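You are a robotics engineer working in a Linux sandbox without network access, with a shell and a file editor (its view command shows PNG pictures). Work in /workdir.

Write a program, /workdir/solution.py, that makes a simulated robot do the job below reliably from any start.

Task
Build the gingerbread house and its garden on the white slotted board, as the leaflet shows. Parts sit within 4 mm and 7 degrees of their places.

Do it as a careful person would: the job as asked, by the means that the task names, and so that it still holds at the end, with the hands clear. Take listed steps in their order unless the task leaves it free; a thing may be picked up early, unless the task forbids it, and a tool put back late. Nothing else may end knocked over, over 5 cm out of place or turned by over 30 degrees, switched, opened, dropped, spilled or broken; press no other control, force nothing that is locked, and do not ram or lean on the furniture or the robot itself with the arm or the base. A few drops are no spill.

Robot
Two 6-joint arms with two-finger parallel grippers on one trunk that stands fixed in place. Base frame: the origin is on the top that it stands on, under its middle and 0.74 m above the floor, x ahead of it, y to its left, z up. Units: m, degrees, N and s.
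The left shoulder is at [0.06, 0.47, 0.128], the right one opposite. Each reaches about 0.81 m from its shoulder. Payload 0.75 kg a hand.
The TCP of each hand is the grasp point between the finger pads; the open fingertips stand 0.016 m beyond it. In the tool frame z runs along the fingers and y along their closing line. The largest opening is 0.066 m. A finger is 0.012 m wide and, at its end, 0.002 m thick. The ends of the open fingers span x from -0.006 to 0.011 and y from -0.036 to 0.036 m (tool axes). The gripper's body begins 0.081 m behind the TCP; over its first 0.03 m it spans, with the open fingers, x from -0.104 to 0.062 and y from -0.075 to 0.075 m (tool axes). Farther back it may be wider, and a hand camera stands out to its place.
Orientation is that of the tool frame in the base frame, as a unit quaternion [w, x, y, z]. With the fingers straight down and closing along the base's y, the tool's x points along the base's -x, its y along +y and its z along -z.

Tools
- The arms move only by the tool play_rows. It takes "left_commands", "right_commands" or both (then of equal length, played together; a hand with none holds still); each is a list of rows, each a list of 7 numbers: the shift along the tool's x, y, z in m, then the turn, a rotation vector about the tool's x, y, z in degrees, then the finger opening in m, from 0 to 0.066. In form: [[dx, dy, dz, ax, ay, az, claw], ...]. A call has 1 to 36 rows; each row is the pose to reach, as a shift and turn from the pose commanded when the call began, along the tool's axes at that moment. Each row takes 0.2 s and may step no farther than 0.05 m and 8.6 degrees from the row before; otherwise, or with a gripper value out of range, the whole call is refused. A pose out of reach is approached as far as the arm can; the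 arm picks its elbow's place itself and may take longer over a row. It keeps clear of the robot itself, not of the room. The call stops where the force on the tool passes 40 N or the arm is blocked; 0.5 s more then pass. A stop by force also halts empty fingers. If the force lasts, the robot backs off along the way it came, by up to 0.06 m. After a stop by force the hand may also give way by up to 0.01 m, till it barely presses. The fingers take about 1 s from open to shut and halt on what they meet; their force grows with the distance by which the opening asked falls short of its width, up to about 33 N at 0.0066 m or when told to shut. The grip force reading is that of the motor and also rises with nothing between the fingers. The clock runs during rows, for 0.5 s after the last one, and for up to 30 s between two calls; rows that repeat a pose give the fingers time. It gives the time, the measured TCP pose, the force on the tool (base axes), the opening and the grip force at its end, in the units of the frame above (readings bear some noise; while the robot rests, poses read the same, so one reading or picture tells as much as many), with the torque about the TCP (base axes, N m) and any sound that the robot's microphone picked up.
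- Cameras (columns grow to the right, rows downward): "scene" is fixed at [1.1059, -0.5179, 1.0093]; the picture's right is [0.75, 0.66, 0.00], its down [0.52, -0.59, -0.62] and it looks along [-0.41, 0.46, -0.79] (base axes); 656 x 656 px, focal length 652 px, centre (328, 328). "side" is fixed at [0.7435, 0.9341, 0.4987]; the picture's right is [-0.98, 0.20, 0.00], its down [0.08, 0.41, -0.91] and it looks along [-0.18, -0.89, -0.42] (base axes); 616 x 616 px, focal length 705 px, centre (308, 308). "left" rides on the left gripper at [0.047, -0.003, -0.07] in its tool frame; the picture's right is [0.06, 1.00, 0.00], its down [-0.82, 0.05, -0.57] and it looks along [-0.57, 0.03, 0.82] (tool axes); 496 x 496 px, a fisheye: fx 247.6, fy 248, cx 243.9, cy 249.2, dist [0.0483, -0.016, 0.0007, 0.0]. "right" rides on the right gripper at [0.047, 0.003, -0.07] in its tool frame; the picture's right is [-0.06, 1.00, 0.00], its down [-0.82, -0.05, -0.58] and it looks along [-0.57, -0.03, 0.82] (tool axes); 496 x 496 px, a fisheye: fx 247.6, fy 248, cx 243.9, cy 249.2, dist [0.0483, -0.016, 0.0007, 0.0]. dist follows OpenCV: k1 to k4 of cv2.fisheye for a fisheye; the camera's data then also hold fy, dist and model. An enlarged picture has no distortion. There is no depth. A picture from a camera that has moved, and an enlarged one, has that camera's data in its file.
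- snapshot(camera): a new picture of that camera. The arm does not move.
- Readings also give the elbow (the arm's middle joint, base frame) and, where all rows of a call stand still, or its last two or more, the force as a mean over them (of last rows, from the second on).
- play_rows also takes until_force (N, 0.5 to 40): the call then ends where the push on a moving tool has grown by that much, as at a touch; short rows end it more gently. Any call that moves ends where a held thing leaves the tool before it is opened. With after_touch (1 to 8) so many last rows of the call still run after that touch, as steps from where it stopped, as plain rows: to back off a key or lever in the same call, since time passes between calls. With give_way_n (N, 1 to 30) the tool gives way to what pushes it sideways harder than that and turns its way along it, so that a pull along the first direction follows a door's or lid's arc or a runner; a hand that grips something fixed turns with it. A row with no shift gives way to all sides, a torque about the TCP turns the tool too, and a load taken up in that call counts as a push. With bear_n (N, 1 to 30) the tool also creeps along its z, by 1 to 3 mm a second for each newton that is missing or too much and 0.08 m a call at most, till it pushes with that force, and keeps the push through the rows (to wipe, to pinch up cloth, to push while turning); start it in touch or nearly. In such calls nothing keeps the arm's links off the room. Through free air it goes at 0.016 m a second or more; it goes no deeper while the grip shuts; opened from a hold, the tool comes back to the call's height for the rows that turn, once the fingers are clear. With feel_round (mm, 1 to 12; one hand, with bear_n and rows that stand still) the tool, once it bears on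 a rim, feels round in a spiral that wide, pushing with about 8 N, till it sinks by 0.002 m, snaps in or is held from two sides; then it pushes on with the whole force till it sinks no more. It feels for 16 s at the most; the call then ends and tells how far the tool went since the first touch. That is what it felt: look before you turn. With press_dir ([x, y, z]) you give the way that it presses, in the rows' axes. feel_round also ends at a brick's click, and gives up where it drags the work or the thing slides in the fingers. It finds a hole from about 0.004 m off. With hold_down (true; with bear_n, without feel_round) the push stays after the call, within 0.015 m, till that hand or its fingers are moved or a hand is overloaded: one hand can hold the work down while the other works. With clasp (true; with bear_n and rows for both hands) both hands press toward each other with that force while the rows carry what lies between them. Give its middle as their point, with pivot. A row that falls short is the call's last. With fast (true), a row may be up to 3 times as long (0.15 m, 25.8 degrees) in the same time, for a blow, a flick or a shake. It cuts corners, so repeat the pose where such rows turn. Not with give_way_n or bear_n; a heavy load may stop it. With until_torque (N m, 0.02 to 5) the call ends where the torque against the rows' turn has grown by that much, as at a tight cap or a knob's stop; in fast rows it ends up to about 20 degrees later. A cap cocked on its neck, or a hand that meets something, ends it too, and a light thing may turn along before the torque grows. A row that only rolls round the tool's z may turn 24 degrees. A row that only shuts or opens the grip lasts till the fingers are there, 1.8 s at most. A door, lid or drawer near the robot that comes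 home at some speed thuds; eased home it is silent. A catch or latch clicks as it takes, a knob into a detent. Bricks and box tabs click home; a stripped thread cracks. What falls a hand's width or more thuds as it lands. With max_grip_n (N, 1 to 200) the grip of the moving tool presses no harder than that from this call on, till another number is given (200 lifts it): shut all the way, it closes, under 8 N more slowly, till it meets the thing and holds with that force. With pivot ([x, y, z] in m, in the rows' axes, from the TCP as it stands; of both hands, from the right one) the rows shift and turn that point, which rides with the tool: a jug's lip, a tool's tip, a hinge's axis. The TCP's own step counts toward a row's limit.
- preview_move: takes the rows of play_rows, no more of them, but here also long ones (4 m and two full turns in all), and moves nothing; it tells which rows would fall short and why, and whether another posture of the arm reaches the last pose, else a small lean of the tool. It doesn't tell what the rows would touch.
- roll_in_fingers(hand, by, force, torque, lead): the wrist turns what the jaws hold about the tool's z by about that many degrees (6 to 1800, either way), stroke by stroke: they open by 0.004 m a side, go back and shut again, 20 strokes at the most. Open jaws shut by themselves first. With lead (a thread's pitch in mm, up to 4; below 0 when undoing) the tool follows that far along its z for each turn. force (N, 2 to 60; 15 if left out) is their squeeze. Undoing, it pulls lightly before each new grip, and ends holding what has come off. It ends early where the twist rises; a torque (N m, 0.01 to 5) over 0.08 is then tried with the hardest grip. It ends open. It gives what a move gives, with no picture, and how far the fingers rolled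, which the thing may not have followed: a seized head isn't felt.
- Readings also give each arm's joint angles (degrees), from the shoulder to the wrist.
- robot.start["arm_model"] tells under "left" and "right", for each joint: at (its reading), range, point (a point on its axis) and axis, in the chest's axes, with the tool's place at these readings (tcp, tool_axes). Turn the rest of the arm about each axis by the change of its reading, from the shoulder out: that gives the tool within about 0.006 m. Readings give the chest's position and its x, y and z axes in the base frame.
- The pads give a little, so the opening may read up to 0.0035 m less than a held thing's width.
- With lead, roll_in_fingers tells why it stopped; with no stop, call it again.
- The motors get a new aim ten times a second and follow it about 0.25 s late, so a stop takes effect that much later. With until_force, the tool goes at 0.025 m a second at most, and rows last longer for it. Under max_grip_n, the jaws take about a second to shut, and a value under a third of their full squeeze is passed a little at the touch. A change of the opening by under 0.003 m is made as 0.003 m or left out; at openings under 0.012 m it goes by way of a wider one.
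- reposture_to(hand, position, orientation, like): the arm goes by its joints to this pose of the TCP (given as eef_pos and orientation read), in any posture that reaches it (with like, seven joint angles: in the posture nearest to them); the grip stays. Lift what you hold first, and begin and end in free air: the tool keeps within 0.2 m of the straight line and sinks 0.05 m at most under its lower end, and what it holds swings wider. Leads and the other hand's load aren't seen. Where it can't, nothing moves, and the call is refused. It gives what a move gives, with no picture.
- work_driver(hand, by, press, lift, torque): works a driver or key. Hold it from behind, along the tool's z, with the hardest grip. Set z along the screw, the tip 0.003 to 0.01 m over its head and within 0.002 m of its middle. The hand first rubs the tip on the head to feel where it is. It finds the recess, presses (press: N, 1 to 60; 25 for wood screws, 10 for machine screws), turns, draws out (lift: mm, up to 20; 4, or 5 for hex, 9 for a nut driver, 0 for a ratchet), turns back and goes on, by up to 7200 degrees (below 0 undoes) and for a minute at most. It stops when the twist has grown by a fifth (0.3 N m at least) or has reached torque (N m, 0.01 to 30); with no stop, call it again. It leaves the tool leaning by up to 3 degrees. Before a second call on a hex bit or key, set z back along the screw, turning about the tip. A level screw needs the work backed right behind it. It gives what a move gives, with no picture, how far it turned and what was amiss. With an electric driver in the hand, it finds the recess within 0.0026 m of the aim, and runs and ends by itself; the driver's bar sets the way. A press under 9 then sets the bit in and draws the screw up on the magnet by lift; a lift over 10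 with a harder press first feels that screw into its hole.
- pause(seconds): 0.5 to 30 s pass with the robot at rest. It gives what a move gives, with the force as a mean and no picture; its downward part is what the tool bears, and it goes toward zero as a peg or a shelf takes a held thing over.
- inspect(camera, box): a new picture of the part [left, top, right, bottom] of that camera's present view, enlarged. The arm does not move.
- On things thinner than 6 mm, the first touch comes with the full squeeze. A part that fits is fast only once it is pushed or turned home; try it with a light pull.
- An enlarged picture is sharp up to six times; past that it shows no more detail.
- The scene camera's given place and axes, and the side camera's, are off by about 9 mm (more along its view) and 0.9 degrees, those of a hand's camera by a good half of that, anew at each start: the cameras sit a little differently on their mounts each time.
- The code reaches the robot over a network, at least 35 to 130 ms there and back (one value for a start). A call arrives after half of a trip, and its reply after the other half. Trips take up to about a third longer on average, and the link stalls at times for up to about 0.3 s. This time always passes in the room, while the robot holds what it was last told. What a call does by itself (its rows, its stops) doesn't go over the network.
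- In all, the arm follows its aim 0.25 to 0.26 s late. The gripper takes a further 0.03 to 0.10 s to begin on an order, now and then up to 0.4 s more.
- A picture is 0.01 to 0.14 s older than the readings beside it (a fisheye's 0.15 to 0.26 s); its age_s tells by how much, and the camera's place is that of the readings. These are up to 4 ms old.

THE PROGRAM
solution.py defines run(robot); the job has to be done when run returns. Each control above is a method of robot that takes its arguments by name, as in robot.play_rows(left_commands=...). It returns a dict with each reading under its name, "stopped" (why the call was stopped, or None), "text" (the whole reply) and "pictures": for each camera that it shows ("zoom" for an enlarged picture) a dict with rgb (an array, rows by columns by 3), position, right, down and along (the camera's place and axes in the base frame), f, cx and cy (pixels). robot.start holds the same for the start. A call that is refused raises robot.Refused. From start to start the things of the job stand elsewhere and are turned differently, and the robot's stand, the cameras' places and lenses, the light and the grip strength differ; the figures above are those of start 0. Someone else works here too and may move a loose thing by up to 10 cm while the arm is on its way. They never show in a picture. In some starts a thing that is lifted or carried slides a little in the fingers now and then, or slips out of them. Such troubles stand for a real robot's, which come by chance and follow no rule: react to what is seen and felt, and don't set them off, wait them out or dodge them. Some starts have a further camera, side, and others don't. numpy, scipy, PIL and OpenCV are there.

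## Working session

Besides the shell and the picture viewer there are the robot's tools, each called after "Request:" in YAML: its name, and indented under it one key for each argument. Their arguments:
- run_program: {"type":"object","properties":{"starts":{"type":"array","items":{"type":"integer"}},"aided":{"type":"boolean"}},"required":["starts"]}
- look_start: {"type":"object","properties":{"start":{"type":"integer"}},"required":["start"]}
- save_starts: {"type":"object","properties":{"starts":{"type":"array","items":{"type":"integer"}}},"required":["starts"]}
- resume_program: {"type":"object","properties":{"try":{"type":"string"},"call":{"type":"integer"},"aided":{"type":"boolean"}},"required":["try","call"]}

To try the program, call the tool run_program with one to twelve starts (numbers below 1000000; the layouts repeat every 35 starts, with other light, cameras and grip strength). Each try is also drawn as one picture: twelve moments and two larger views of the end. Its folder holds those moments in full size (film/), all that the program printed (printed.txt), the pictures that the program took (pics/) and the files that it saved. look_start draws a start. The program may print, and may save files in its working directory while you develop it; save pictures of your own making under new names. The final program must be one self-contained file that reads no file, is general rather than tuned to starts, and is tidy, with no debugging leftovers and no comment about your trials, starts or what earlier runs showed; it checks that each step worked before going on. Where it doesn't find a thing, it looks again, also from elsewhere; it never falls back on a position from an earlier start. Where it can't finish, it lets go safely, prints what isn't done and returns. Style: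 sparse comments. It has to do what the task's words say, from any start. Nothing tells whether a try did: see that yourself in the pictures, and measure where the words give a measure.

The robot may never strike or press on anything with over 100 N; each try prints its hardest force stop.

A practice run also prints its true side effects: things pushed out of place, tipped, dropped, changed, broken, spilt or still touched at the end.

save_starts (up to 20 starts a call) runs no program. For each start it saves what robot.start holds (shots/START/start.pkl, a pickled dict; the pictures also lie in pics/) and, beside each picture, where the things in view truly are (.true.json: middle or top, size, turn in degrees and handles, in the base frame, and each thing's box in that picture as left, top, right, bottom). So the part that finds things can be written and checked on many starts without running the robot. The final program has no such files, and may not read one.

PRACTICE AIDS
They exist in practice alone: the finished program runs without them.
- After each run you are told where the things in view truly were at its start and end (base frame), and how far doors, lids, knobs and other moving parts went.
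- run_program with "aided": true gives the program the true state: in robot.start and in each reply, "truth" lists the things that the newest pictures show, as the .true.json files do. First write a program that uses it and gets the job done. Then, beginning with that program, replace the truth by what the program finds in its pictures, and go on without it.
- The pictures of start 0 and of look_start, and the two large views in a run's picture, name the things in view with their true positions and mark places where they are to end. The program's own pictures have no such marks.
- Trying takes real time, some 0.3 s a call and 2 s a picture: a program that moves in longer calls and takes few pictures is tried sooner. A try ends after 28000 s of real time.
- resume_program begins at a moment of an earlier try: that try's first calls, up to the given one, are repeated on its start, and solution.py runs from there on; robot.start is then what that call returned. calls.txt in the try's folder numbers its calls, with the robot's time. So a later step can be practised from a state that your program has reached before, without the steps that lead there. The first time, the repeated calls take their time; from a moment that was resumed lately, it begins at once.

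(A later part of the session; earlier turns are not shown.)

```bash
cd /workdir && cat src/a_geom.py src/b_vision.py
```

```text
"""Builds the gingerbread house and its garden. Lengths are in mm, angles in radians."""
import contextlib
import functools
import itertools

import cv2
import numpy as np
from scipy.spatial import ConvexHull
from scipy.spatial.transform import Rotation

cv2.setNumThreads(1)
norm = np.linalg.norm
rad = np.radians
DEG = np.pi / 180
UP = np.array([0., 0, 1])


# ---------------------------------------------------------------- poses

def turn(axis, angle):
    i, j = ((1, 2), (2, 0), (0, 1))[axis]
    T = np.zeros(np.shape(angle) + (4, 4))
    T[..., axis, axis] = T[..., 3, 3] = 1
    T[..., i, i] = T[..., j, j] = np.cos(angle)
    T[..., j, i] = np.sin(angle)
    T[..., i, j] = -T[..., j, i]
    return T


def shift(x=0., y=0., z=0.):
    T = np.eye(4)
    T[:3, 3] = x, y, z
    return T


def at(x, y, z=0., yaw=0.):
    return shift(x, y, z) @ turn(2, rad(yaw))


def inv(T):
    I = np.zeros_like(T)
    I[..., :3, :3] = np.swapaxes(T[..., :3, :3], -1, -2)
    I[..., :3, 3:] = -I[..., :3, :3] @ T[..., :3, 3:]
    I[..., 3, 3] = 1
    return I


def apply(T, points):
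    return np.asarray(points) @ np.swapaxes(T[..., :3, :3], -1, -2) + (T[:3, 3] if T.ndim == 2 else T[..., None, :3, 3])


def from_twist(v):
    T = shift(*v[:3])
    T[:3, :3] = Rotation.from_rotvec(v[3:]).as_matrix()
    return T


def to_twist(T):
    return np.r_[T[:3, 3], Rotation.from_matrix(T[:3, :3]).as_rotvec()]


def about(point, T):
    return shift(*point) @ T @ shift(*-np.asarray(point, float))


def blend(A, B, k):
    return A @ from_twist(k * to_twist(inv(A) @ B))


def apart(A, B):
    v = to_twist(inv(A) @ B)
    return norm(v[:3]), norm(v[3:])


def unit(v):
    return v / np.maximum(norm(v, axis=-1, keepdims=True), 1e-12)


def wrap(a):
    return (a + np.pi) % (2 * np.pi) - np.pi


def spread(*sigma):
    """The covariance of a pose from its six deviations in mm and degrees."""
    return np.diag(np.square(np.multiply(sigma, [1, 1, 1, DEG, DEG, DEG])))


def adjoint(T):
    R = T[:3, :3]
    return np.block([[R, np.cross(T[:3, 3], R.T).T], [np.zeros((3, 3)), R]])


def yaw_of(T):
    return np.arctan2(T[1, 0], T[0, 0])


# ---------------------------------------------------------------- shapes

TEAL, WHITE, GINGER, GREEN, RED, PINK, BLUE, DARK, WOOD, CREAM, ANY = COLOURS = range(11)


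class Shape:
    """A union of convex pieces, each given as (corner points, colour), with samples along its edges."""

    def __init__(self, pieces, rims=(), ball=None, step=1.5, bevel=1., grain=4.):
        self.ball, self.bevel = ball, bevel
        self.pieces = [(np.array(p, float), ball[2] if c is None else c) for p, c in pieces]
        planes, edges = [], []
        for points, colour in pieces:
            faces, lines = self.facets(np.array(points, float))
            planes.append(faces)
            edges += [(*line, colour, False) for line in lines if colour is not None]
        for outline, z, colour in rims:
            for a, b in zip(outline, np.roll(outline, -1, 0)):
                edges.append((np.r_[a, z], np.r_[b, z], UP, unit(np.r_[a[1] - b[1], b[0] - a[0], 0]), colour, True))
        self.faces = [faces.astype(np.float32) for faces in planes]
        self.planes = np.vstack(self.faces)
        self.first = np.cumsum([0] + [len(p) for p in planes[:-1]])
        self.corners = np.vstack([p for p, _ in pieces]).astype(float)
        self.low, self.high = self.corners.min(0), self.corners.max(0)
        self.centre = (self.low + self.high) / 2
        self.radius = norm(self.corners - self.centre, axis=1).max()
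        rows = []
        for a, b, n1, n2, colour, rim in edges:
            n = max(1, round(norm(b - a) / step))
            line = np.r_[unit(b - a), n1, n2, colour, rim, norm(b - a) / n]
            rows.append(np.c_[a + np.outer((np.arange(n) + .5) / n, b - a), np.tile(line, (n, 1))])
        rows = np.vstack(rows)
        p, n1, n2 = rows[:, :3], rows[:, 6:9], rows[:, 9:12]
        buried = np.min([self.distance(p + .3 * unit(d)) for d in (n1 + n2, n1 - n2, n2 - n1)], 0) < 0
        self.edges = rows[~buried | (rows[:, 13] > 0)]
        cloud = np.vstack([self.corners, self.edges[self.edges[:, 13] == 0, :3]])
        self.cloud = cloud[np.unique(np.floor(cloud / grain + .31), axis=0, return_index=True)[1]]

    @staticmethod
    def facets(points):
        hull = ConvexHull(points)
        eq = hull.equations
        lines = []
        for i, neighbours in enumerate(hull.neighbors):
            for k, j in enumerate(neighbours):
                if i < j and eq[i, :3] @ eq[j, :3] < .9995:
                    a, b = points[np.delete(hull.simplices[i], k)]
                    lines.append((a, b, eq[i, :3], eq[j, :3]))
        return eq[np.unique(eq.round(3) + 0., axis=0, return_index=True)[1]], lines

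    @functools.lru_cache(None)
    def skin(self, count):
        """Samples of the surface: point, normal, colour and area."""
        rows = []
        for points, colour in self.pieces:
            hull = ConvexHull(points)
            for t, eq in zip(points[hull.simplices], hull.equations):
                rows.append(np.r_[t.ravel(), eq[:3], colour, norm(np.cross(t[1] - t[0], t[2] - t[0])) / 2])
        rows, i = np.array(rows), np.arange(count) + .5
        area = np.cumsum(rows[:, 13])
        rows = rows[np.searchsorted(area, i / count * area[-1])]
        a, b = i * .754878 % 1, i * .56984 % 1
        weights = np.c_[np.minimum(a, b), np.abs(a - b), 1 - np.maximum(a, b)]
        p = np.einsum('nk,nki->ni', weights, rows[:, :9].reshape(-1, 3, 3))
        return np.c_[p, rows[:, 9:13], np.full(count, area[-1] / count)][self.distance(p + .3 * rows[:, 9:12]) > 0]

    def heights(self, points):
        return points.astype(np.float32) @ self.planes[:, :3].T + self.planes[:, 3]

    def distance(self, points):
        p = np.ones((4, points.size // 3), np.float32)
        p[:3] = points.reshape(-1, 3).T
        return functools.reduce(np.minimum, [(faces @ p).max(0) for faces in self.faces]).reshape(points.shape[:-1])

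    def entry(self, points, eye, margin=0.):
        """For each piece, how far along the way from each point to the eye it is left (-1 if missed)."""
        b = self.heights(points) - margin
        slope = self.heights(eye) - margin - b
        t = -b / np.where(np.abs(slope) < 1e-6, 1e-6, slope)
        enter = np.maximum.reduceat(np.where(slope <= -1e-6, t, 0), self.first, axis=1)
        leave = np.minimum.reduceat(np.where(slope > -1e-6, t, 1), self.first, axis=1)
        return np.where(np.maximum(enter, 0) < np.minimum(leave, 1), leave, -1)


def box(x, y, z):
    return list(itertools.product(*[(-v, v) if np.isscalar(v) else v for v in (x, y, z)]))


def arc(radius, z, first=-90, last=90):
    return [(radius * np.cos(a), z + radius * np.sin(a)) for a in rad(np.arange(first, last + 1, 15))]


def rod(radius, z0, z1):
    return [(x, y, z) for x, y in arc(radius, 0, 0, 345) for z in (z0, z1)]


def plate(colour, whole, paired=()):
    """An 8 mm biscuit from half outlines (x, z) that span its middle or stand on both sides of it."""
    pieces = [[(s * x, y, z) for x, z in half for s in (-1, 1) for y in (-4, 4)] for half in whole]
    pieces += [[(s * x, y, z) for x, z in half for y in (-4, 4)] for half in paired for s in (-1, 1)]
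    return Shape([(p, colour) for p in pieces])


def lollipop(colour):
    ring = [(np.cos(a), np.sin(a)) for a in rad(np.arange(0, 360, 45))]
    ball = [(BALL * np.cos(e) * x, BALL * np.cos(e) * y, STICK + BALL * np.sin(e))
            for e in rad([-68, -23, 23, 68]) for x, y in ring]
    return Shape([(rod(1.2, 0, 1) + rod(2.5, 2, STICK), WHITE), (ball, None)], ball=(np.array([0, 0, STICK]), BALL, colour))


def slotted(size, colour, seats, extra=()):
    rims = []
    for kind, T in seats:
        half = TAB.get(kind, 0) + .3
        if kind in TAB:
            rims.append((apply(T, [(-half, -4.3, 0), (half, -4.3, 0), (half, 4.3, 0), (-half, 4.3, 0)])[:, :2],
                         size[2], colour))
        elif not extra:
            rims.append((T[:2, 3] + np.array(arc(2.8, 0, 0, 345))[::2], size[2], colour))
    return Shape([(box(size[0] / 2, size[1] / 2, (5.5, size[2])), colour), *extra], rims, step=2., bevel=0., grain=8.)


BALL, STICK = 11., 51.5
LOLLIPOPS = {'blue lollipop': BLUE, 'red lollipop': RED, 'green lollipop': GREEN}
TAB = {'wall': 30, 'gable': 45, 'door': 14, 'ridge': 59, 'notched tree': 15, 'pointed tree': 15,
       'snowman': 13, 'man': 13, 'fence': 25}
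BOARD_TOP, RACK_TOP, FLOOR = 20., 14., 6.
HOUSE = at(-20, 35, FLOOR, 90)
ROOF = turn(0, rad(40)) @ shift(0, 32, 0)

# The leaflet's steps in order: each part and its place on the board.
STEPS = [
    ('wall', at(-59, 35, FLOOR, 90)), ('wall', at(19, 35, FLOOR, 90)),
    ('gable', at(-20, 80, FLOOR)), ('gable', at(-20, -10, FLOOR)),
    ('door', at(-20, -22.7, FLOOR)),
    ('roof', HOUSE @ shift(0, -55, 66.5) @ ROOF), ('roof', HOUSE @ at(0, 55, 66.5, 180) @ ROOF),
    ('ridge', HOUSE @ shift(z=86)), ('chimney', HOUSE @ shift(z=115)),
    ('notched tree', at(95, 55, FLOOR)), ('pointed tree', at(95, 55, BOARD_TOP, 90)),
    ('snowman', at(106, -22, FLOOR)), ('man', at(52, -32, FLOOR)),
    ('blue lollipop', at(-115, 50, FLOOR)), ('red lollipop', at(-52, -52, FLOOR)),
    ('green lollipop', at(10, -52, FLOOR)),
    ('fence', at(-123, -45, FLOOR, 90)), ('fence', at(-90, -84, FLOOR)),
    ('fence', at(35, -84, FLOOR)), ('fence', at(98, -84, FLOOR))]
BUILDING, GARDEN = range(9), range(9, 20)
BOARD_SEATS = [(k, T) for k, T in STEPS if T[2, 3] == FLOOR]
RACK_SEATS = {
    'house rack': [(k, at(x, y, 5, 90)) for k, x, y in (
        ('wall', -40, -88), ('wall', -100, 88), ('gable', -40, 55), ('gable', -100, -55),
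        ('door', 18, -112), ('ridge', 18, 65))],
    'garden rack': [(k, at(x, y, 5, 90)) for k, x, y in (
        ('notched tree', -80, -55), ('pointed tree', -80, 55), ('fence', 28, -82), ('man', 28, 0),
        ('snowman', 28, 80), ('fence', 82, -82), ('fence', 82, 0), ('fence', 82, 82),
        ('green lollipop', -26, -75), ('blue lollipop', -26, 0), ('red lollipop', -26, 75))]}

SHAPES = {
    'board': slotted((270, 200, BOARD_TOP), WHITE, BOARD_SEATS),
    'house rack': slotted((270, 280, RACK_TOP), TEAL, RACK_SEATS['house rack']),
    'garden rack': slotted((220, 240, RACK_TOP), TEAL, RACK_SEATS['garden rack'],
                           [(box((-34, -18), (y - 8, y + 8), (10, 22)), TEAL) for y in (-75, 0, 75)]),
    'leaflet': Shape([([(x, y, z) for y in (-209, 209) for x, z in ((0, 0), (-150, 262), (-160, 0))], WHITE)],
                     step=3., bevel=0., grain=12.),
    'wall': plate(GINGER, [[(30, 0), (30, 20)], [(40, 14.3), (40, 72)]]),
    'gable': plate(GINGER, [[(45, 0), (45, 60)], [(45, 50.3), (57.3, 59.7), (55, 66.5), (22.2, 94)]],
                   [[(4.5, 90), (4.5, 100), (7.5, 103), (11.5, 103), (27, 90)],
                    [(57.3, 59.7), (64.5, 68.8), (60.7, 72), (51.5, 63.1)]]),
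    'door': plate(DARK, [[(14, 0)] + arc(14, 44, 0)]),
    'ridge': plate(GINGER, [[(59, 6.3), (59, 38)], [(38, 0), (40, 2), (40, 10)]],
                   [[(52, 0), (50, 2), (50, 10), (59, 10), (59, 0)],
                    [(12.5, 30), (12.5, 40), (14.5, 42), (59, 42), (59, 30)]]),
    'notched tree': plate(GREEN, [[(15, 0), (15, 30)], [(30.5, 22), (17.3, 48.3)]],
                          [[(4.5, 44), (25.5, 44), (14, 65.7), (4.5, 65.7)],
                           [(4.5, 60), (18.5, 65.7), (8.5, 83.5), (6.5, 83.5), (4.5, 81.5)]]),
    'pointed tree': plate(GREEN, [[(23.1, 35.3), (14.3, 52.5)], [(18.5, 52.5), (0, 82)]],
                          [[(6.5, 0), (4.5, 2), (4.5, 12), (15, 12), (15, 0)],
                           [(4.5, 8.5), (31, 8.5), (17.1, 35.3), (4.5, 35.3)],
                           [(4.5, 30.7), (25.5, 30.7), (20.7, 40), (4.5, 40)]]),
    'snowman': plate(CREAM, [[(13, 0), (13, 20)], arc(17, 29), arc(11, 53)]),
    'man': plate(GINGER, [[(13, 0), (13, 17), (8, 31)], [(8, 25), (8, 50)], [(8, 37.5), (19, 40), (21, 44), (19.5, 48), (8, 48.5)], arc(9.2, 57)]),
    'fence': plate(GINGER, [[(25, 0), (25, 36.5)]],
                   [[(x - 6.25, 36.5), (x, 43), (x + 6.25, 36.5), (x, 30)] for x in (6.25, 18.75)]),
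    'roof': Shape([(box(59, 31.5, (0, 6)), GINGER), (rod(11, 4, 23.4), PINK)]),
    'chimney': Shape([(box(11, 11, (9, 28)), RED), (box(11, (4.5, 11), (0, 12)), RED),
                      (box(11, (-11, -4.5), (0, 12)), RED), (box(12, 12, (28, 33)), WHITE)]),
    **{kind: lollipop(colour) for kind, colour in LOLLIPOPS.items()}}


def section(x0, x1, y0, y1, z):
    return box((x0, x1), (y0, y1), (z,))


# The gripper in its tool frame; the finger is the one on the +y side, shut.
KNUCKLE = section(-16.8, 17.3, 4.5, 20.6, -28)
FINGER_TIP = section(-1.2, 8.5, .1, 1.8, 15.5) + KNUCKLE
FINGER_ROOT = KNUCKLE + section(-21, 29, 6.2, 26, -44) + section(-24, 29, 7.7, 26, -58) + section(-16, 24, 8, 26, -78)
FINGERS = [Shape([(np.array(p) * [1, side, 1], DARK) for p in (FINGER_TIP, FINGER_ROOT)], bevel=0.) for side in (1, -1)]
TIPS = [Shape([(np.array(FINGER_TIP) * [1, side, 1], DARK)], step=.7, bevel=0.) for side in (1, -1)]
for tip in TIPS:
    tip.edges = tip.edges[tip.edges[:, 2] > -24]
PALM = [Shape([(box(*size), DARK)], step=8., grain=8.) for size in (
    ((46, 66), 8, (-88, -66)), ((-14, 26), 75, (-105, -73)), ((-28, 37), 27, (-215, -88)),
    ((-104, -50), 24, (-140, -92)), ((-50, -28), 15, (-135, -110)))]
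LINKS = [Shape([(box(*size), DARK)], step=15., grain=15.) for size in (((-80, 25), 40, (0, 330)), (28, 35, (-20, 310)))]
PAD = np.array([3.7, 0, 12])
SIGHT = unit(PAD - [47, 0, -70])


class Body:
    """A thing, a tool or a camera, posed in the frame of its parent."""

    def __init__(self, kind, T, parent=None, shape=None):
        self.kind, self.parent, self.shape = kind, parent, shape or SHAPES.get(kind)
        self.pivot = np.zeros(3) if self.shape is None else self.shape.centre
        self.T, self.cov, self.margin = T, np.zeros((6, 6)), .5

    @property
    def T(self):
        return self.rel if self.parent is None else self.parent.T @ self.rel

    @T.setter
    def T(self, T):
        self.rel = T if self.parent is None else inv(self.parent.T) @ T

    @property
    def centre(self):
        return apply(self.T, self.shape.centre)

    def attach(self, parent):
        T, self.parent = self.T, parent
        self.T = T

    def doubt(self, *sigma, frame=None):
        A = np.eye(6) if frame is None else adjoint(inv(self.T @ shift(*self.pivot)) @ frame)
        self.cov = self.cov + A @ spread(*sigma) @ A.T

    def frozen(self):
        twin = Body(self.kind, self.T, None, self.shape)
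        twin.margin = self.margin
        return twin

    def line(self):
        return [self] + ([] if self.parent is None else self.parent.line())

    def distance(self, points):
        return self.shape.distance(apply(inv(self.T), points))


# ---------------------------------------------------------------- vision

# Colour clusters: class, then mean and spread of log(R/G), log(B/G) and log brightness.
< truncated lines 346-415 >
...           features = r - g, b - g, (r + g + b) / 3
            like = np.zeros((len(COLOURS),) + r.shape, np.float32)
            for c, *numbers in CLUSTERS:
                d = 1 + sum(np.square((x - m) / s) for x, m, s in zip(features, numbers, numbers[3:])) / 5
                like[c] += 1 / (np.square(np.square(d)) * np.float32(np.prod(numbers[3:]) ** .5))
            total = like[:CREAM].sum(0) + 1e-3
            like[CREAM] /= like[CREAM] + total / 2
            like[:CREAM] /= total
            like[ANY] = 1
            self.maps = {(c, 0): m for c, m in enumerate(like)}
        if (colour, blur) not in self.maps:
            self.maps[colour, blur] = cv2.GaussianBlur(self.maps[colour, 0], (0, 0), blur)
        return self.maps[colour, blur]

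    def freeze(self):
        self.camera, self.shade = self.camera.frozen(), [body.frozen() for body in self.shade]
        return self

    def shaded(self):
        u = np.stack(np.meshgrid(*[np.arange(2., n, 4) for n in self.size]), -1)
        points = self.camera.T[:3, 3] + self.rays(u).reshape(-1, 3) * max(self.camera.T[2, 3] * 1.3, 200)
        mask = self.hidden(points, []).reshape(u.shape[:2]).astype(np.uint8)
        return cv2.resize(mask, tuple(self.size), interpolation=cv2.INTER_NEAREST)

    def hidden(self, points, blockers, owner=None):
        eye = self.camera.T[:3, 3]
        ray = points - eye
        length = norm(ray, axis=1)
        out = np.zeros(len(points), bool)
        for body in blockers + self.shade:
            margin = 0 if body is owner else body.margin
            c = body.centre - eye
            along = np.clip(ray @ c / length, 0, length)
            near = np.flatnonzero(~out & (norm(ray * (along / length)[:, None] - c, axis=1) < body.shape.radius + margin))
            if len(near):
                I = inv(body.T)
                out[near] = body.shape.entry(apply(I, points[near]), apply(I, eye), margin).max(1) >= 0
        return out

    def edges(self, body, blockers, spacing):
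        """Visible edge samples in the body's frame: point, direction, outward, colour, is outline."""
        shape, T = body.shape, body.T
        eye = apply(inv(T), self.camera.T[:3, 3])
        e = shape.edges
        sight = unit(eye - e[:, :3])
        f1, f2 = np.sum(sight * e[:, 6:9], 1), np.sum(sight * e[:, 9:12], 1)
        rim = e[:, 13] > 0
        outline = np.where(rim, f1 > .15, (f1 > 0) != (f2 > 0))
        crease = (np.minimum(f1, f2) > .12) & (np.sum(e[:, 6:9] * e[:, 9:12], 1) < .8) & ~rim
        outward = np.where(rim[:, None], e[:, 9:12], unit(e[:, 6:9] + e[:, 9:12]))
        across = unit(np.cross(e[:, 3:6], sight))
        across *= np.sign(np.sum(across * outward, 1))[:, None]
        rounding = across - (e[:, 6:9] + e[:, 9:12]) / (1 + np.sum(e[:, 6:9] * e[:, 9:12], 1))[:, None]
        rows = np.c_[e[:, :3] + shape.bevel * rounding * outline[:, None], e[:, 3:6], outward, e[:, 12], outline, e[:, 14],
                     unit(e[:, 6:9] + e[:, 9:12] * ~rim[:, None]) * (.25 + shape.bevel * outline[:, None])]
        rows = rows[outline | crease]
        if shape.ball:
            centre, radius, colour = shape.ball
            rows[:, 9] = ANY
            axis, d = unit(eye - centre), norm(eye - centre)
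            a = unit(np.cross(axis, [.3, .5, .8]))
            ring = np.array([np.cos(t) * a + np.sin(t) * np.cross(axis, a) for t in np.arange(48) * np.pi / 24])
            out = ring * np.sqrt(max(1 - (radius / d) ** 2, 0)) + axis * radius / d
            rows = np.vstack([rows, np.c_[centre + radius * out, np.cross(axis, ring), out,
                                          np.tile([colour, 1, radius * np.pi / 24], (48, 1)), out * .5]])
        p = apply(T, rows[:, :3])
        u = self.project(p)
        pixels = norm(self.project(p + rows[:, 3:6] @ T[:3, :3].T * .1) - u, axis=1) * 10 * rows[:, 11]
        keep = self.inside(u) & ((np.arange(len(u)) * .618034) % 1 < pixels / spacing)
        rows = rows[keep]
        return rows[~self.hidden(apply(T, rows[:, :3] + rows[:, 12:15]), blockers, body), :11]


class Fit:
    """Moves the free bodies so that the edges of the shown ones match the pictures.

    free maps each body to the covariance of its pose about its pivot.
    """

    def __init__(self, views, shown, free, blockers, spacing=4.):
        self.views, self.shown, self.blockers, self.spacing = views, shown, blockers, spacing
        self.free = list(free)
        self.start, self.turned = [body.rel for body in free], [np.eye(4) for _ in free]
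        self.root = np.zeros((6 * len(free),) * 2)
        for i, cov in enumerate(free.values()):
            values, axes = np.linalg.eigh(cov)
            self.root[6 * i:6 * i + 6, 6 * i:6 * i + 6] = axes * np.sqrt(np.maximum(values, 0))
        self.root = self.root[:, norm(self.root, axis=0) > 1e-5]
        self.x = np.zeros(self.root.shape[1])
        self.cov = np.eye(len(self.x))
        self.tally = {}
        self.sample()

    def sample(self):
        self.sets = [(view, body, rows) for view in self.views for body in self.shown
                     for rows in [view.edges(body, self.blockers, self.spacing)] if len(rows)]

    def set(self, x, chosen=slice(None)):
        self.x = self.x.copy()
        self.x[chosen] = x
        for body, rel, v, turned in zip(self.free, self.start, (self.root @ self.x).reshape(-1, 6), self.turned):
            body.rel = rel @ about(body.pivot, from_twist(v)) @ turned

    def linear(self):
        """Pixels, outward normals, pixel Jacobians and pixels per mm of all samples."""
        out = []
        for view, body, rows in self.sets:
            T = body.T
            p = apply(T, rows[:, :3])
            u = view.project(p[:, None] + np.r_[np.zeros((1, 3)), np.eye(3) * .05])
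            u, dp = u[:, 0], (u[:, 1:] - u[:, :1]).transpose(0, 2, 1) * 20
            t = unit(np.einsum('nij,nj->ni', dp, rows[:, 3:6] @ T[:3, :3].T))
            n = t[:, ::-1] * [1, -1]
            n *= np.where(np.einsum('ni,nij,nj->n', n, dp, rows[:, 6:9] @ T[:3, :3].T) < 0, -1, 1)[:, None]
            J = np.zeros((len(p), 2, len(self.root)))
            for i, node in enumerate(self.free):
                sign = (node in body.line()) - (node in view.camera.line())
                if sign:
                    N = node.T
                    d = dp @ N[:3, :3] * sign
                    J[..., 6 * i:6 * i + 3] = d
                    J[..., 6 * i + 3:6 * i + 6] = np.cross((apply(inv(N), p) - node.pivot)[:, None], d)
            out.append((u, n, J @ self.root, norm(dp, axis=(1, 2)) / 1.41))
        return [np.concatenate(part) for part in zip(*out)]

    def groups(self, shown):
        """Indices of the outline samples of each view and colour."""
        found, first = {}, 0
        for view, body, rows in self.sets:
            for colour in np.unique(rows[:, 9]).astype(int) if body in shown else ():
                index = first + np.flatnonzero((rows[:, 9] == colour) & (rows[:, 10] > 0))
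                found[view, colour] = np.r_[found.get((view, colour), index[:0]), index]
            first += len(rows)
        return {key: index for key, index in found.items() if len(index)}

    def search(self, moved=None, shown=None, tries=240):
        """Coarse stage: a shrinking random search for the pose whose outlines enclose the right colours."""
        rng = np.random.default_rng(len(self.x))
        chosen = np.flatnonzero(np.abs(self.root[np.repeat([b in (moved or self.free) for b in self.free], 6)]).sum(0))
        block = np.ix_(chosen, chosen)
        mean, cov, one = self.x[chosen], self.cov[block], np.eye(len(chosen))
        for stage in range(15):
            if stage % 4 == 0:
                if stage:
                    self.set(mean, chosen)
                    self.sample()
                base, groups = mean, self.groups(shown or self.shown)
                if not groups:
                    return self
                u, n, J, _ = self.linear()
                stride = 1 + sum(map(len, groups.values())) // 260
                groups, J = {key: index[::stride] for key, index in groups.items()}, J[..., chosen]
                Jn = np.einsum('ni,nid->nd', n, J)[np.concatenate(list(groups.values()))]
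            width = np.sqrt(np.mean(np.sum(Jn @ cov * Jn, 1)))
            if width < (.7 if stage else 1.5):
                break
            blur = int(2 ** np.clip(np.round(np.log2(width * .3)), 0, 3))
            x = mean + rng.standard_normal((tries, len(mean))) @ np.linalg.cholesky(cov + 1e-9 * one).T
            x[0] = mean
            score = -.4 * np.sum(x * x, 1)
            for (view, colour), index in groups.items():
                w = u[index] + np.einsum('nid,kd->kni', J[index], x - base, optimize=True)
                image, d = view.colour(colour, blur), n[index] * blur * 1.6
                score += (lookup(image, w - d) - lookup(image, w + d)).sum(1) * stride
            best = x[np.argsort(-score)[:tries // 10]]
            weights = np.linspace(1, .1, len(best))
            step = best - mean
            mean = np.average(best, 0, weights)
            cov = .25 * cov + .6 * np.cov(best.T, aweights=weights).reshape(cov.shape) + .1 * step.T @ step / len(best)
        if stage:
            self.set(mean, chosen)
            self.cov[block] = np.linalg.inv(np.linalg.inv(9 * cov + 1e-9 * one) + one)
            self.sample()
        return self

    def aim(self, part, doubt):
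        """Turns a lollipop about its ball until its stick lies on a bar, which may be lighter or darker than its ground."""
        a, b = np.meshgrid(*[np.arange(-.5, .5, .018)] * 2)
        turns = about((0, 0, STICK), turn(0, a.ravel()) @ turn(1, b.ravel()))
        poses, ball = part.T @ turns, apply(part.T, (0, 0, STICK))
        axis = apply(poses, np.outer(np.linspace(2.5, STICK - BALL, 14), UP))
        score = -2 * (a * a + b * b).ravel() / doubt ** 2
        for view in self.views:
            eye = view.camera.T[:3, 3]
            sight = unit(axis - eye)
            side = unit(np.cross(sight, poses[:, None, :3, 2]))
            onward = np.cross(sight[:, :1], side[:, :1])

            def step(points, way):
                u = view.project(points[:, :, None] + way[:, :, None] * [[1.5], [3.6]])
                change = norm(np.diff(lookup(view.tone, u), axis=2)[:, :, 0], axis=-1)
                return change / (change + 12)

            seen = view.inside(view.project(axis)) & (norm(np.cross(sight, ball - eye), axis=-1) > BALL + 1)
            seen[seen] = ~view.hidden(axis[seen], [body for body in self.blockers if body is not part])
            bar = np.minimum(step(axis, side), step(axis, -side)) - .3
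            bar[:, :1] += 3 * (step(axis[:, :1], onward) - .4)
            score += np.sum(bar * seen, 1)
        log('   aim', score.max(), np.degrees([a.ravel()[score.argmax()], b.ravel()[score.argmax()]]), level=2)  #D
        i = self.free.index(part)
        self.turned[i] = self.turned[i] @ turns[score.argmax()]
        self.set(self.x)
        self.sample()

    def refine(self, rounds=5):
        """Fine stage: pairs each sample with a nearby colour step and solves for the poses."""
        reach = np.arange(-7, 8.)
        for k in range(rounds):
            if not self.sets:
                return self
            if k == 2:
                self.sample()
                if not self.sets:
                    return self
            u, n, J, scale = self.linear()
            J = np.einsum('ni,nid->nd', n, J)
            w = u[:, None] + reach[:, None] * n[:, None]
            side = (n[:, ::-1] * [1, -1])[:, None]
            profile, first = np.zeros(w.shape[:2] + (3,), np.float32), 0
            for view, _, rows in self.sets:
                i = slice(first, first + len(rows))
                profile[i] = sum(lookup(view.tone, w[i] + s * side[i]) for s in (-1, 0, 1)) / 3
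                first += len(rows)
            slope = norm(profile[:, 2:] - profile[:, :-2], axis=2)
            a, b, c = slope[:, :-2], slope[:, 1:-1], slope[:, 2:]
            offset = reach[2:-2] + np.clip(.5 * (a - c) / np.minimum(a - 2 * b + c, -1e-6), -.5, .5)
            strength = np.where((b > a) & (b >= c) & (b > 7), b / (b + 25), 0)
            outline = np.zeros(len(u), bool)
            for (view, colour), index in self.groups(self.shown).items():
                like = lookup(view.colour(colour), w[index])
                strength[index] *= np.clip(.45 + like[:, :-4] - .7 * like[:, 4:], .12, 1.2)
                outline[index] = True
            noise = np.hypot(.45, .15 * scale) * np.where(outline, 1, 1.6)
            width = np.hypot(noise * 1.6, np.sqrt(np.sum(J @ self.cov * J, 1)) + 2 * .4 ** k)
            merit = strength / (1 + (offset / width[:, None]) ** 2) ** 1.5
            pick = merit.argmax(1)
            r, sure = offset[np.arange(len(u)), pick], strength[np.arange(len(u)), pick]
            x = self.x
            for j in range(4):
                miss = (r - J @ (x - self.x)) / np.hypot(noise * 1.5, width * .5 ** j)
                weight = np.minimum(sure * 2, 1) / (1 + miss ** 2) ** 2 / noise ** 2 * self.spacing / 12
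                information = J.T * weight @ J
                x = np.linalg.solve(information + np.eye(len(x)), J.T * weight @ (r + J @ self.x))
            hit = (sure > .1) & (np.abs(r - J @ (x - self.x)) < 2 * noise)
            self.cov = np.linalg.inv(information + np.eye(len(x)))
            self.set(x)
        self.tally, first = {}, 0
        for view, body, rows in self.sets:
            i = slice(first, first + len(rows))
            self.tally[view, body] = outline[i].sum(), (hit & outline)[i].sum(), np.sum((hit * np.minimum(sure * 3, 1))[i] - .3)
            first += len(rows)
        self.residual = u, n, r, hit  #D
        return self

    def count(self, bodies, views=None):
        """The outline samples in view, those of them that were found, and the support by all edges."""
        return np.sum([self.tally.get((view, body), (0, 0, 0)) for view in views or self.views for body in bodies], 0)

    def seen(self, *bodies, views=None):
        return self.count(bodies, views)[0]

    def share(self, *bodies, views=None):
        """The part of these bodies' visible outlines that was found in the pictures."""
        return self.count(bodies, views)[1] / (self.seen(*bodies, views=views) + 3)

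    def agreement(self, *bodies):
        """Like share, but the picture that agrees least counts as much as all together."""
        shares = [self.share(*bodies, views=[v]) for v in self.views if self.seen(*bodies, views=[v]) > 25]
        return (self.share(*bodies) + min(shares + [self.share(*bodies)])) / 2

    def covariance(self, body):
        root = self.root[6 * self.free.index(body):][:6]
        return root @ self.cov @ root.T

    def undo(self):
        for body, rel in zip(self.free, self.start):
            body.rel = rel
```

```bash
cd /workdir && sed -n 1,80p src/b_vision.py; cat src/c_find.py
```

```text
# ---------------------------------------------------------------- vision

# Colour clusters: class, then mean and spread of log(R/G), log(B/G) and log brightness.
CLUSTERS = [
    (TEAL, -.26, -.24, 4.8, .06, .06, .4), (TEAL, -.25, -.3, 3.8, .09, .1, .45),
    (WHITE, .02, -.19, 5.35, .04, .08, .17), (WHITE, .07, -.31, 4.8, .045, .09, .4),
    (GINGER, .6, -1.17, 3.35, .09, .22, .3), (GINGER, .53, -.97, 4.4, .09, .19, .33), (GINGER, .44, -.75, 4.1, .08, .13, .55),
    (GREEN, -.38, -1.13, 3.5, .17, .24, .45), (GREEN, -.58, -1.0, 4.3, .14, .2, .4), (GREEN, -.18, -.75, 4.0, .11, .17, .55),
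    (RED, .9, -.72, 3.4, .11, .14, .5), (RED, 1.22, -.62, 4.15, .17, .18, .5),
    (PINK, .5, -.15, 5.15, .13, .06, .17), (PINK, .75, -.35, 4.5, .1, .14, .33), (BLUE, -.45, .17, 4.4, .18, .12, .5),
    (DARK, .4, -.55, 2.65, .18, .2, .3), (DARK, .1, -.28, 3.1, .12, .15, .5),
    (WOOD, .23, -.45, 4.75, .05, .07, .3), (WOOD, .21, -.52, 4.0, .07, .11, .4), (CREAM, .13, -.41, 4.85, .055, .05, .35)]


def lookup(image, u):
    flat = u.reshape(-1, 2).astype(np.float32)
    rows = -(-len(flat) // 1024)
    grid = np.resize(flat, (rows, 1024, 2))
    values = cv2.remap(image, grid, None, cv2.INTER_LINEAR, borderMode=cv2.BORDER_REPLICATE)
    return values.reshape(rows * 1024, -1)[:len(flat)].reshape(u.shape[:-1] + image.shape[2:])


def camera_pose(picture):
    T = shift(*np.array(picture['position']) * 1000)
    T[:3, :3] = Rotation.from_matrix(np.c_[picture['right'], picture['down'], picture['along']]).as_matrix()
    return T


class View:
    """A picture with its lens, the body that stands for its camera, and the parts of the robot that block it."""

    def __init__(self, picture, camera, shade=()):
        self.camera, self.shade = camera, list(shade)
        self.rgb = np.asarray(picture['rgb'], np.float32)
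        self.size = np.array(self.rgb.shape[1::-1])
        self.f = np.array([picture['f'], picture.get('fy', picture['f'])])
        self.c = np.array([picture['cx'], picture['cy']]) - .5
        self.dist = picture['dist'] if picture.get('model') == 'fisheye' else None
        self.tone = np.sqrt(cv2.GaussianBlur(self.rgb, (0, 0), .5) + 4) * 16
        self.maps = {}

    def project(self, points):
        p = apply(inv(self.camera.T), points)
        if self.dist is None:
            return p[..., :2] / np.maximum(p[..., 2:], 1e-3) * self.f + self.c
        r = norm(p[..., :2], axis=-1, keepdims=True) + 1e-9
        a = np.arctan2(r, p[..., 2:])
        a = np.minimum(a, 1.6)
        return p[..., :2] / r * a * np.polyval([*self.dist[::-1], 1], a * a) * self.f + self.c

    def rays(self, u):
        m = (np.asarray(u, float) - self.c) / self.f
        if self.dist is not None:
            a = r = norm(m, axis=-1, keepdims=True) + 1e-9
            for _ in range(5):
                a = r / np.polyval([*self.dist[::-1], 1], a * a)
            m = m / r * np.tan(np.minimum(a, 1.5))
        return unit(np.concatenate([m, np.ones_like(m[..., :1])], -1)) @ self.camera.T[:3, :3].T

    def on_plane(self, u, z):
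        eye, d = self.camera.T[:3, 3], self.rays(u)
        return eye + d * (z - eye[2]) / np.minimum(d[..., 2:], -1e-3)

    def inside(self, u, border=4):
        ok = np.all((u > border) & (u < self.size - 1 - border), -1)
        return ok if self.dist is None else ok & (norm((u - self.c) / self.f, axis=-1) < 1.07)

    def colour(self, colour, blur=0):
        """How much each pixel looks like this colour class."""
        if not self.maps:
            log = np.log(cv2.GaussianBlur(self.rgb, (0, 0), .6) + 6)
            r, g, b = cv2.split(log)
            features = r - g, b - g, (r + g + b) / 3
            like = np.zeros((len(COLOURS),) + r.shape, np.float32)
            for c, *numbers in CLUSTERS:
                d = 1 + sum(np.square((x - m) / s) for x, m, s in zip(features, numbers, numbers[3:])) / 5
                like[c] += 1 / (np.square(np.square(d)) * np.float32(np.prod(numbers[3:]) ** .5))
            total = like[:CREAM].sum(0) + 1e-3


# ---------------------------------------------------------------- finding things anywhere

BASES = ('board', 'house rack', 'garden rack')
REGION = np.array([(130, -700), (790, 720)])


def rests(kind):
    """The attitudes in which a thing may be found."""
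    if kind in TAB:
        return [np.eye(4), turn(0, rad(90))]
    if kind in LOLLIPOPS:
        return [turn(1, rad(a)) for a in (0, 25, 45, 60, 72, 81, 90, 100, 115, 135)]
    if kind == 'chimney':
        return [np.eye(4), turn(0, rad(90)), turn(1, rad(90)), turn(0, np.pi)]
    return [np.eye(4), turn(0, rad(140)), turn(1, rad(160))] if kind == 'roof' else [np.eye(4)]


def gaps(shape, poses, others):
    """Clearance between a shape at each of these poses and the other bodies or the table."""
    p = apply(poses, shape.cloud[::1 + len(shape.cloud) // 60])
    least = apply(poses, shape.corners)[..., 2].min(1)
    centres = apply(poses, shape.centre[None])[:, 0]
    for other in others:
        near = other.distance(centres) < shape.radius + 5
        if near.any():
            least[near] = np.minimum(least[near], other.distance(p[near]).min(1))
    return least


class Evidence:
    """For each colour, where a picture shows it although no known thing accounts for it."""

    def __init__(self, view, known):
        self.view, self.maps = view, {}
        size = tuple(view.size[::-1])
        self.taken, self.covered = np.zeros((len(COLOURS),) + size, np.uint8), view.shaded.copy()
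        for body in known:
            for points, colour in body.shape.pieces:
                flat = body.kind in BASES + ('leaflet',)
                u = view.project(apply(body.T, body.shape.cloud if flat and len(body.shape.pieces) == 1 else points))
                hull = cv2.convexHull(np.clip(u, -9000, 9000).round().astype(np.int32))
                for image in (list(self.taken) if body.kind == 'leaflet' else [self.taken[colour]]) + [self.covered] * (not flat):
                    cv2.fillConvexPoly(image, hull, 1)
                    cv2.polylines(image, [hull], True, 1, 3)

    def map(self, colour):
        if colour not in self.maps:
            like = self.view.colour(colour)
            self.maps[colour] = like * (1 - self.taken[colour]) * (1 - .5 * self.covered) - .6 * (1 - like) * (1 - self.covered)
        return self.maps[colour]

    def peaks(self, colour, radius, count):
        """Pixels at the middle of the strongest blobs of about this size (mm) over the table."""
        view = self.view
        u = np.stack(np.meshgrid(*[np.arange(0, n, 2.) for n in view.size]), -1)
        p = view.on_plane(u, 20)
        size = radius * view.f[0] / 2 / norm(p - view.camera.T[:3, 3], axis=-1)
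        valid = view.inside(u, 1) & np.all((p[..., :2] > REGION[0]) & (p[..., :2] < REGION[1]), -1)
        level = np.clip(np.round(np.log2(size * .6) * 2), 0, 9)
        small, value = np.maximum(self.map(colour), 0)[::2, ::2] * valid, np.zeros(valid.shape)
        for k in np.unique(level[valid]):
            value[valid & (level == k)] = cv2.GaussianBlur(small, (0, 0), 2 ** (k / 2))[valid & (level == k)]
        found = []
        while len(found) < count and value.max() > .1:
            i = np.unravel_index(value.argmax(), value.shape)
            found.append(u[i])
            value[norm(u - u[i], axis=-1) < 2.4 * size[i]] = 0
        return found

    def score(self, poses, skin):
        """The area of the right colour, less that of a wrong one, and the area in view."""
        p = apply(poses, skin[:, :3])
        normal = skin[:, 3:6] @ np.swapaxes(poses[:, :3, :3], 1, 2)
        u = self.view.project(p)
        area = np.maximum(np.sum(normal * unit(self.view.camera.T[:3, 3] - p), -1), 0) * skin[:, 7] * self.view.inside(u, 1)
        total = 0
        for colour in np.unique(skin[:, 6]).astype(int):
            i = skin[:, 6] == colour
            total = total + np.sum(area[:, i] * lookup(self.map(colour), u[:, i]), 1)
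        return np.array([total, area.sum(1)])


def colour_match(body, views, known):
    score, area = sum(Evidence(view, known).score(body.T[None], body.shape.skin(700)) for view in views)
    return score[0] / (area[0] + 1)


def propose(kind, views, known, count=3):
    """Poses in which a thing of this kind would explain the pictures, best first, each with its quality."""
    shape, rng = SHAPES[kind], np.random.default_rng(0)
    large = kind in BASES + ('leaflet',)
    evidence = [Evidence(view, known) for view in views]
    middle = shape.ball[0] if shape.ball else shape.centre
    key, radius = shape.ball[:0:-1] if shape.ball else (shape.pieces[0][1], shape.radius * .5)
    skins = [shape.skin(n) for n in (120, 700)]
    for k, T in RACK_SEATS.get(kind, ()):
        if k in TAB:
            skins = [np.vstack([s, np.c_[apply(T, t[:, :3]), t[:, 3:6] @ T[:3, :3].T, t[:, 6:]]])
                     for s, t in zip(skins, (SHAPES[k].skin(14), SHAPES[k].skin(50)))]
    solid = [b for b in known if b.kind in SHAPES]

    def merit(poses, skin, lawful=True):
        score, area = sum(e.score(poses, skin) for e in evidence)
        if lawful and not large:
            score = score - area * np.minimum(.04 * np.maximum(np.abs(gaps(shape, poses, solid)) - 1.5, 0), .6)
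        return score, score / (area + 1)

    attitudes = np.array([turn(2, a) @ R for R in rests(kind) for a in rad(np.arange(0, 360, 12))])
    offsets = apply(attitudes, middle[None])[:, 0]
    heights = offsets[:, 2] - apply(attitudes, shape.corners)[..., 2].min(1)
    levels, stray = ([0, 5, 14, 20, 28], 0) if shape.ball else ([0] * 60, .45) if large else ([0, 14, 20] * 5, .4)
    seeds, spots = [], []
    for e in evidence:
        for u in e.peaks(key, radius, 3):
            spot = e.view.on_plane(u, 20)
            if any(norm(spot - s) < .6 * radius for s in spots):
                continue
            spots.append(spot)
            poses = np.tile(attitudes, (len(levels), 1, 1))
            z = np.add.outer(levels, heights).reshape(-1, 1)
            poses[:, :3, 3] = e.view.on_plane(u[None], z) - np.tile(offsets, (len(levels), 1))
            poses[:, :2, 3] += rng.standard_normal((len(poses), 2)) * radius * stray
            poses = poses[np.argsort(-merit(poses, skins[0], False)[0])[:120]]
            score = merit(poses, skins[1])[0]
            for _ in range(4 if large else 2):
                seeds.append((score.max(), poses[score.argmax()]))
                score[np.sum(poses[:, :3, :3] * seeds[-1][1][:3, :3], (1, 2)) > 2.6] = -np.inf
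    found = []
    for _, T in sorted(seeds, key=lambda s: -s[0])[:2 * count + 2]:
        width = np.array([radius * .2, radius * .2, 3 * (not large), .1 * (not large), .1 * (not large), .15])
        for k in range(7):
            v = rng.standard_normal((50, 6)) * width * .68 ** k
            v[0] = 0
            c = apply(T, middle)
            moves = np.tile(np.eye(4), (len(v), 1, 1))
            moves[:, :3, :3] = Rotation.from_rotvec(v[:, 3:]).as_matrix()
            moves[:, :3, 3] = c + v[:, :3] - moves[:, :3, :3] @ c
            score, quality = merit(moves @ T, skins[1])
            T = moves[score.argmax()] @ T
        found.append((score.max(), quality[score.argmax()], T))
    return [(T, quality) for _, quality, T in sorted(found, key=lambda f: -f[0])[:count]]
```

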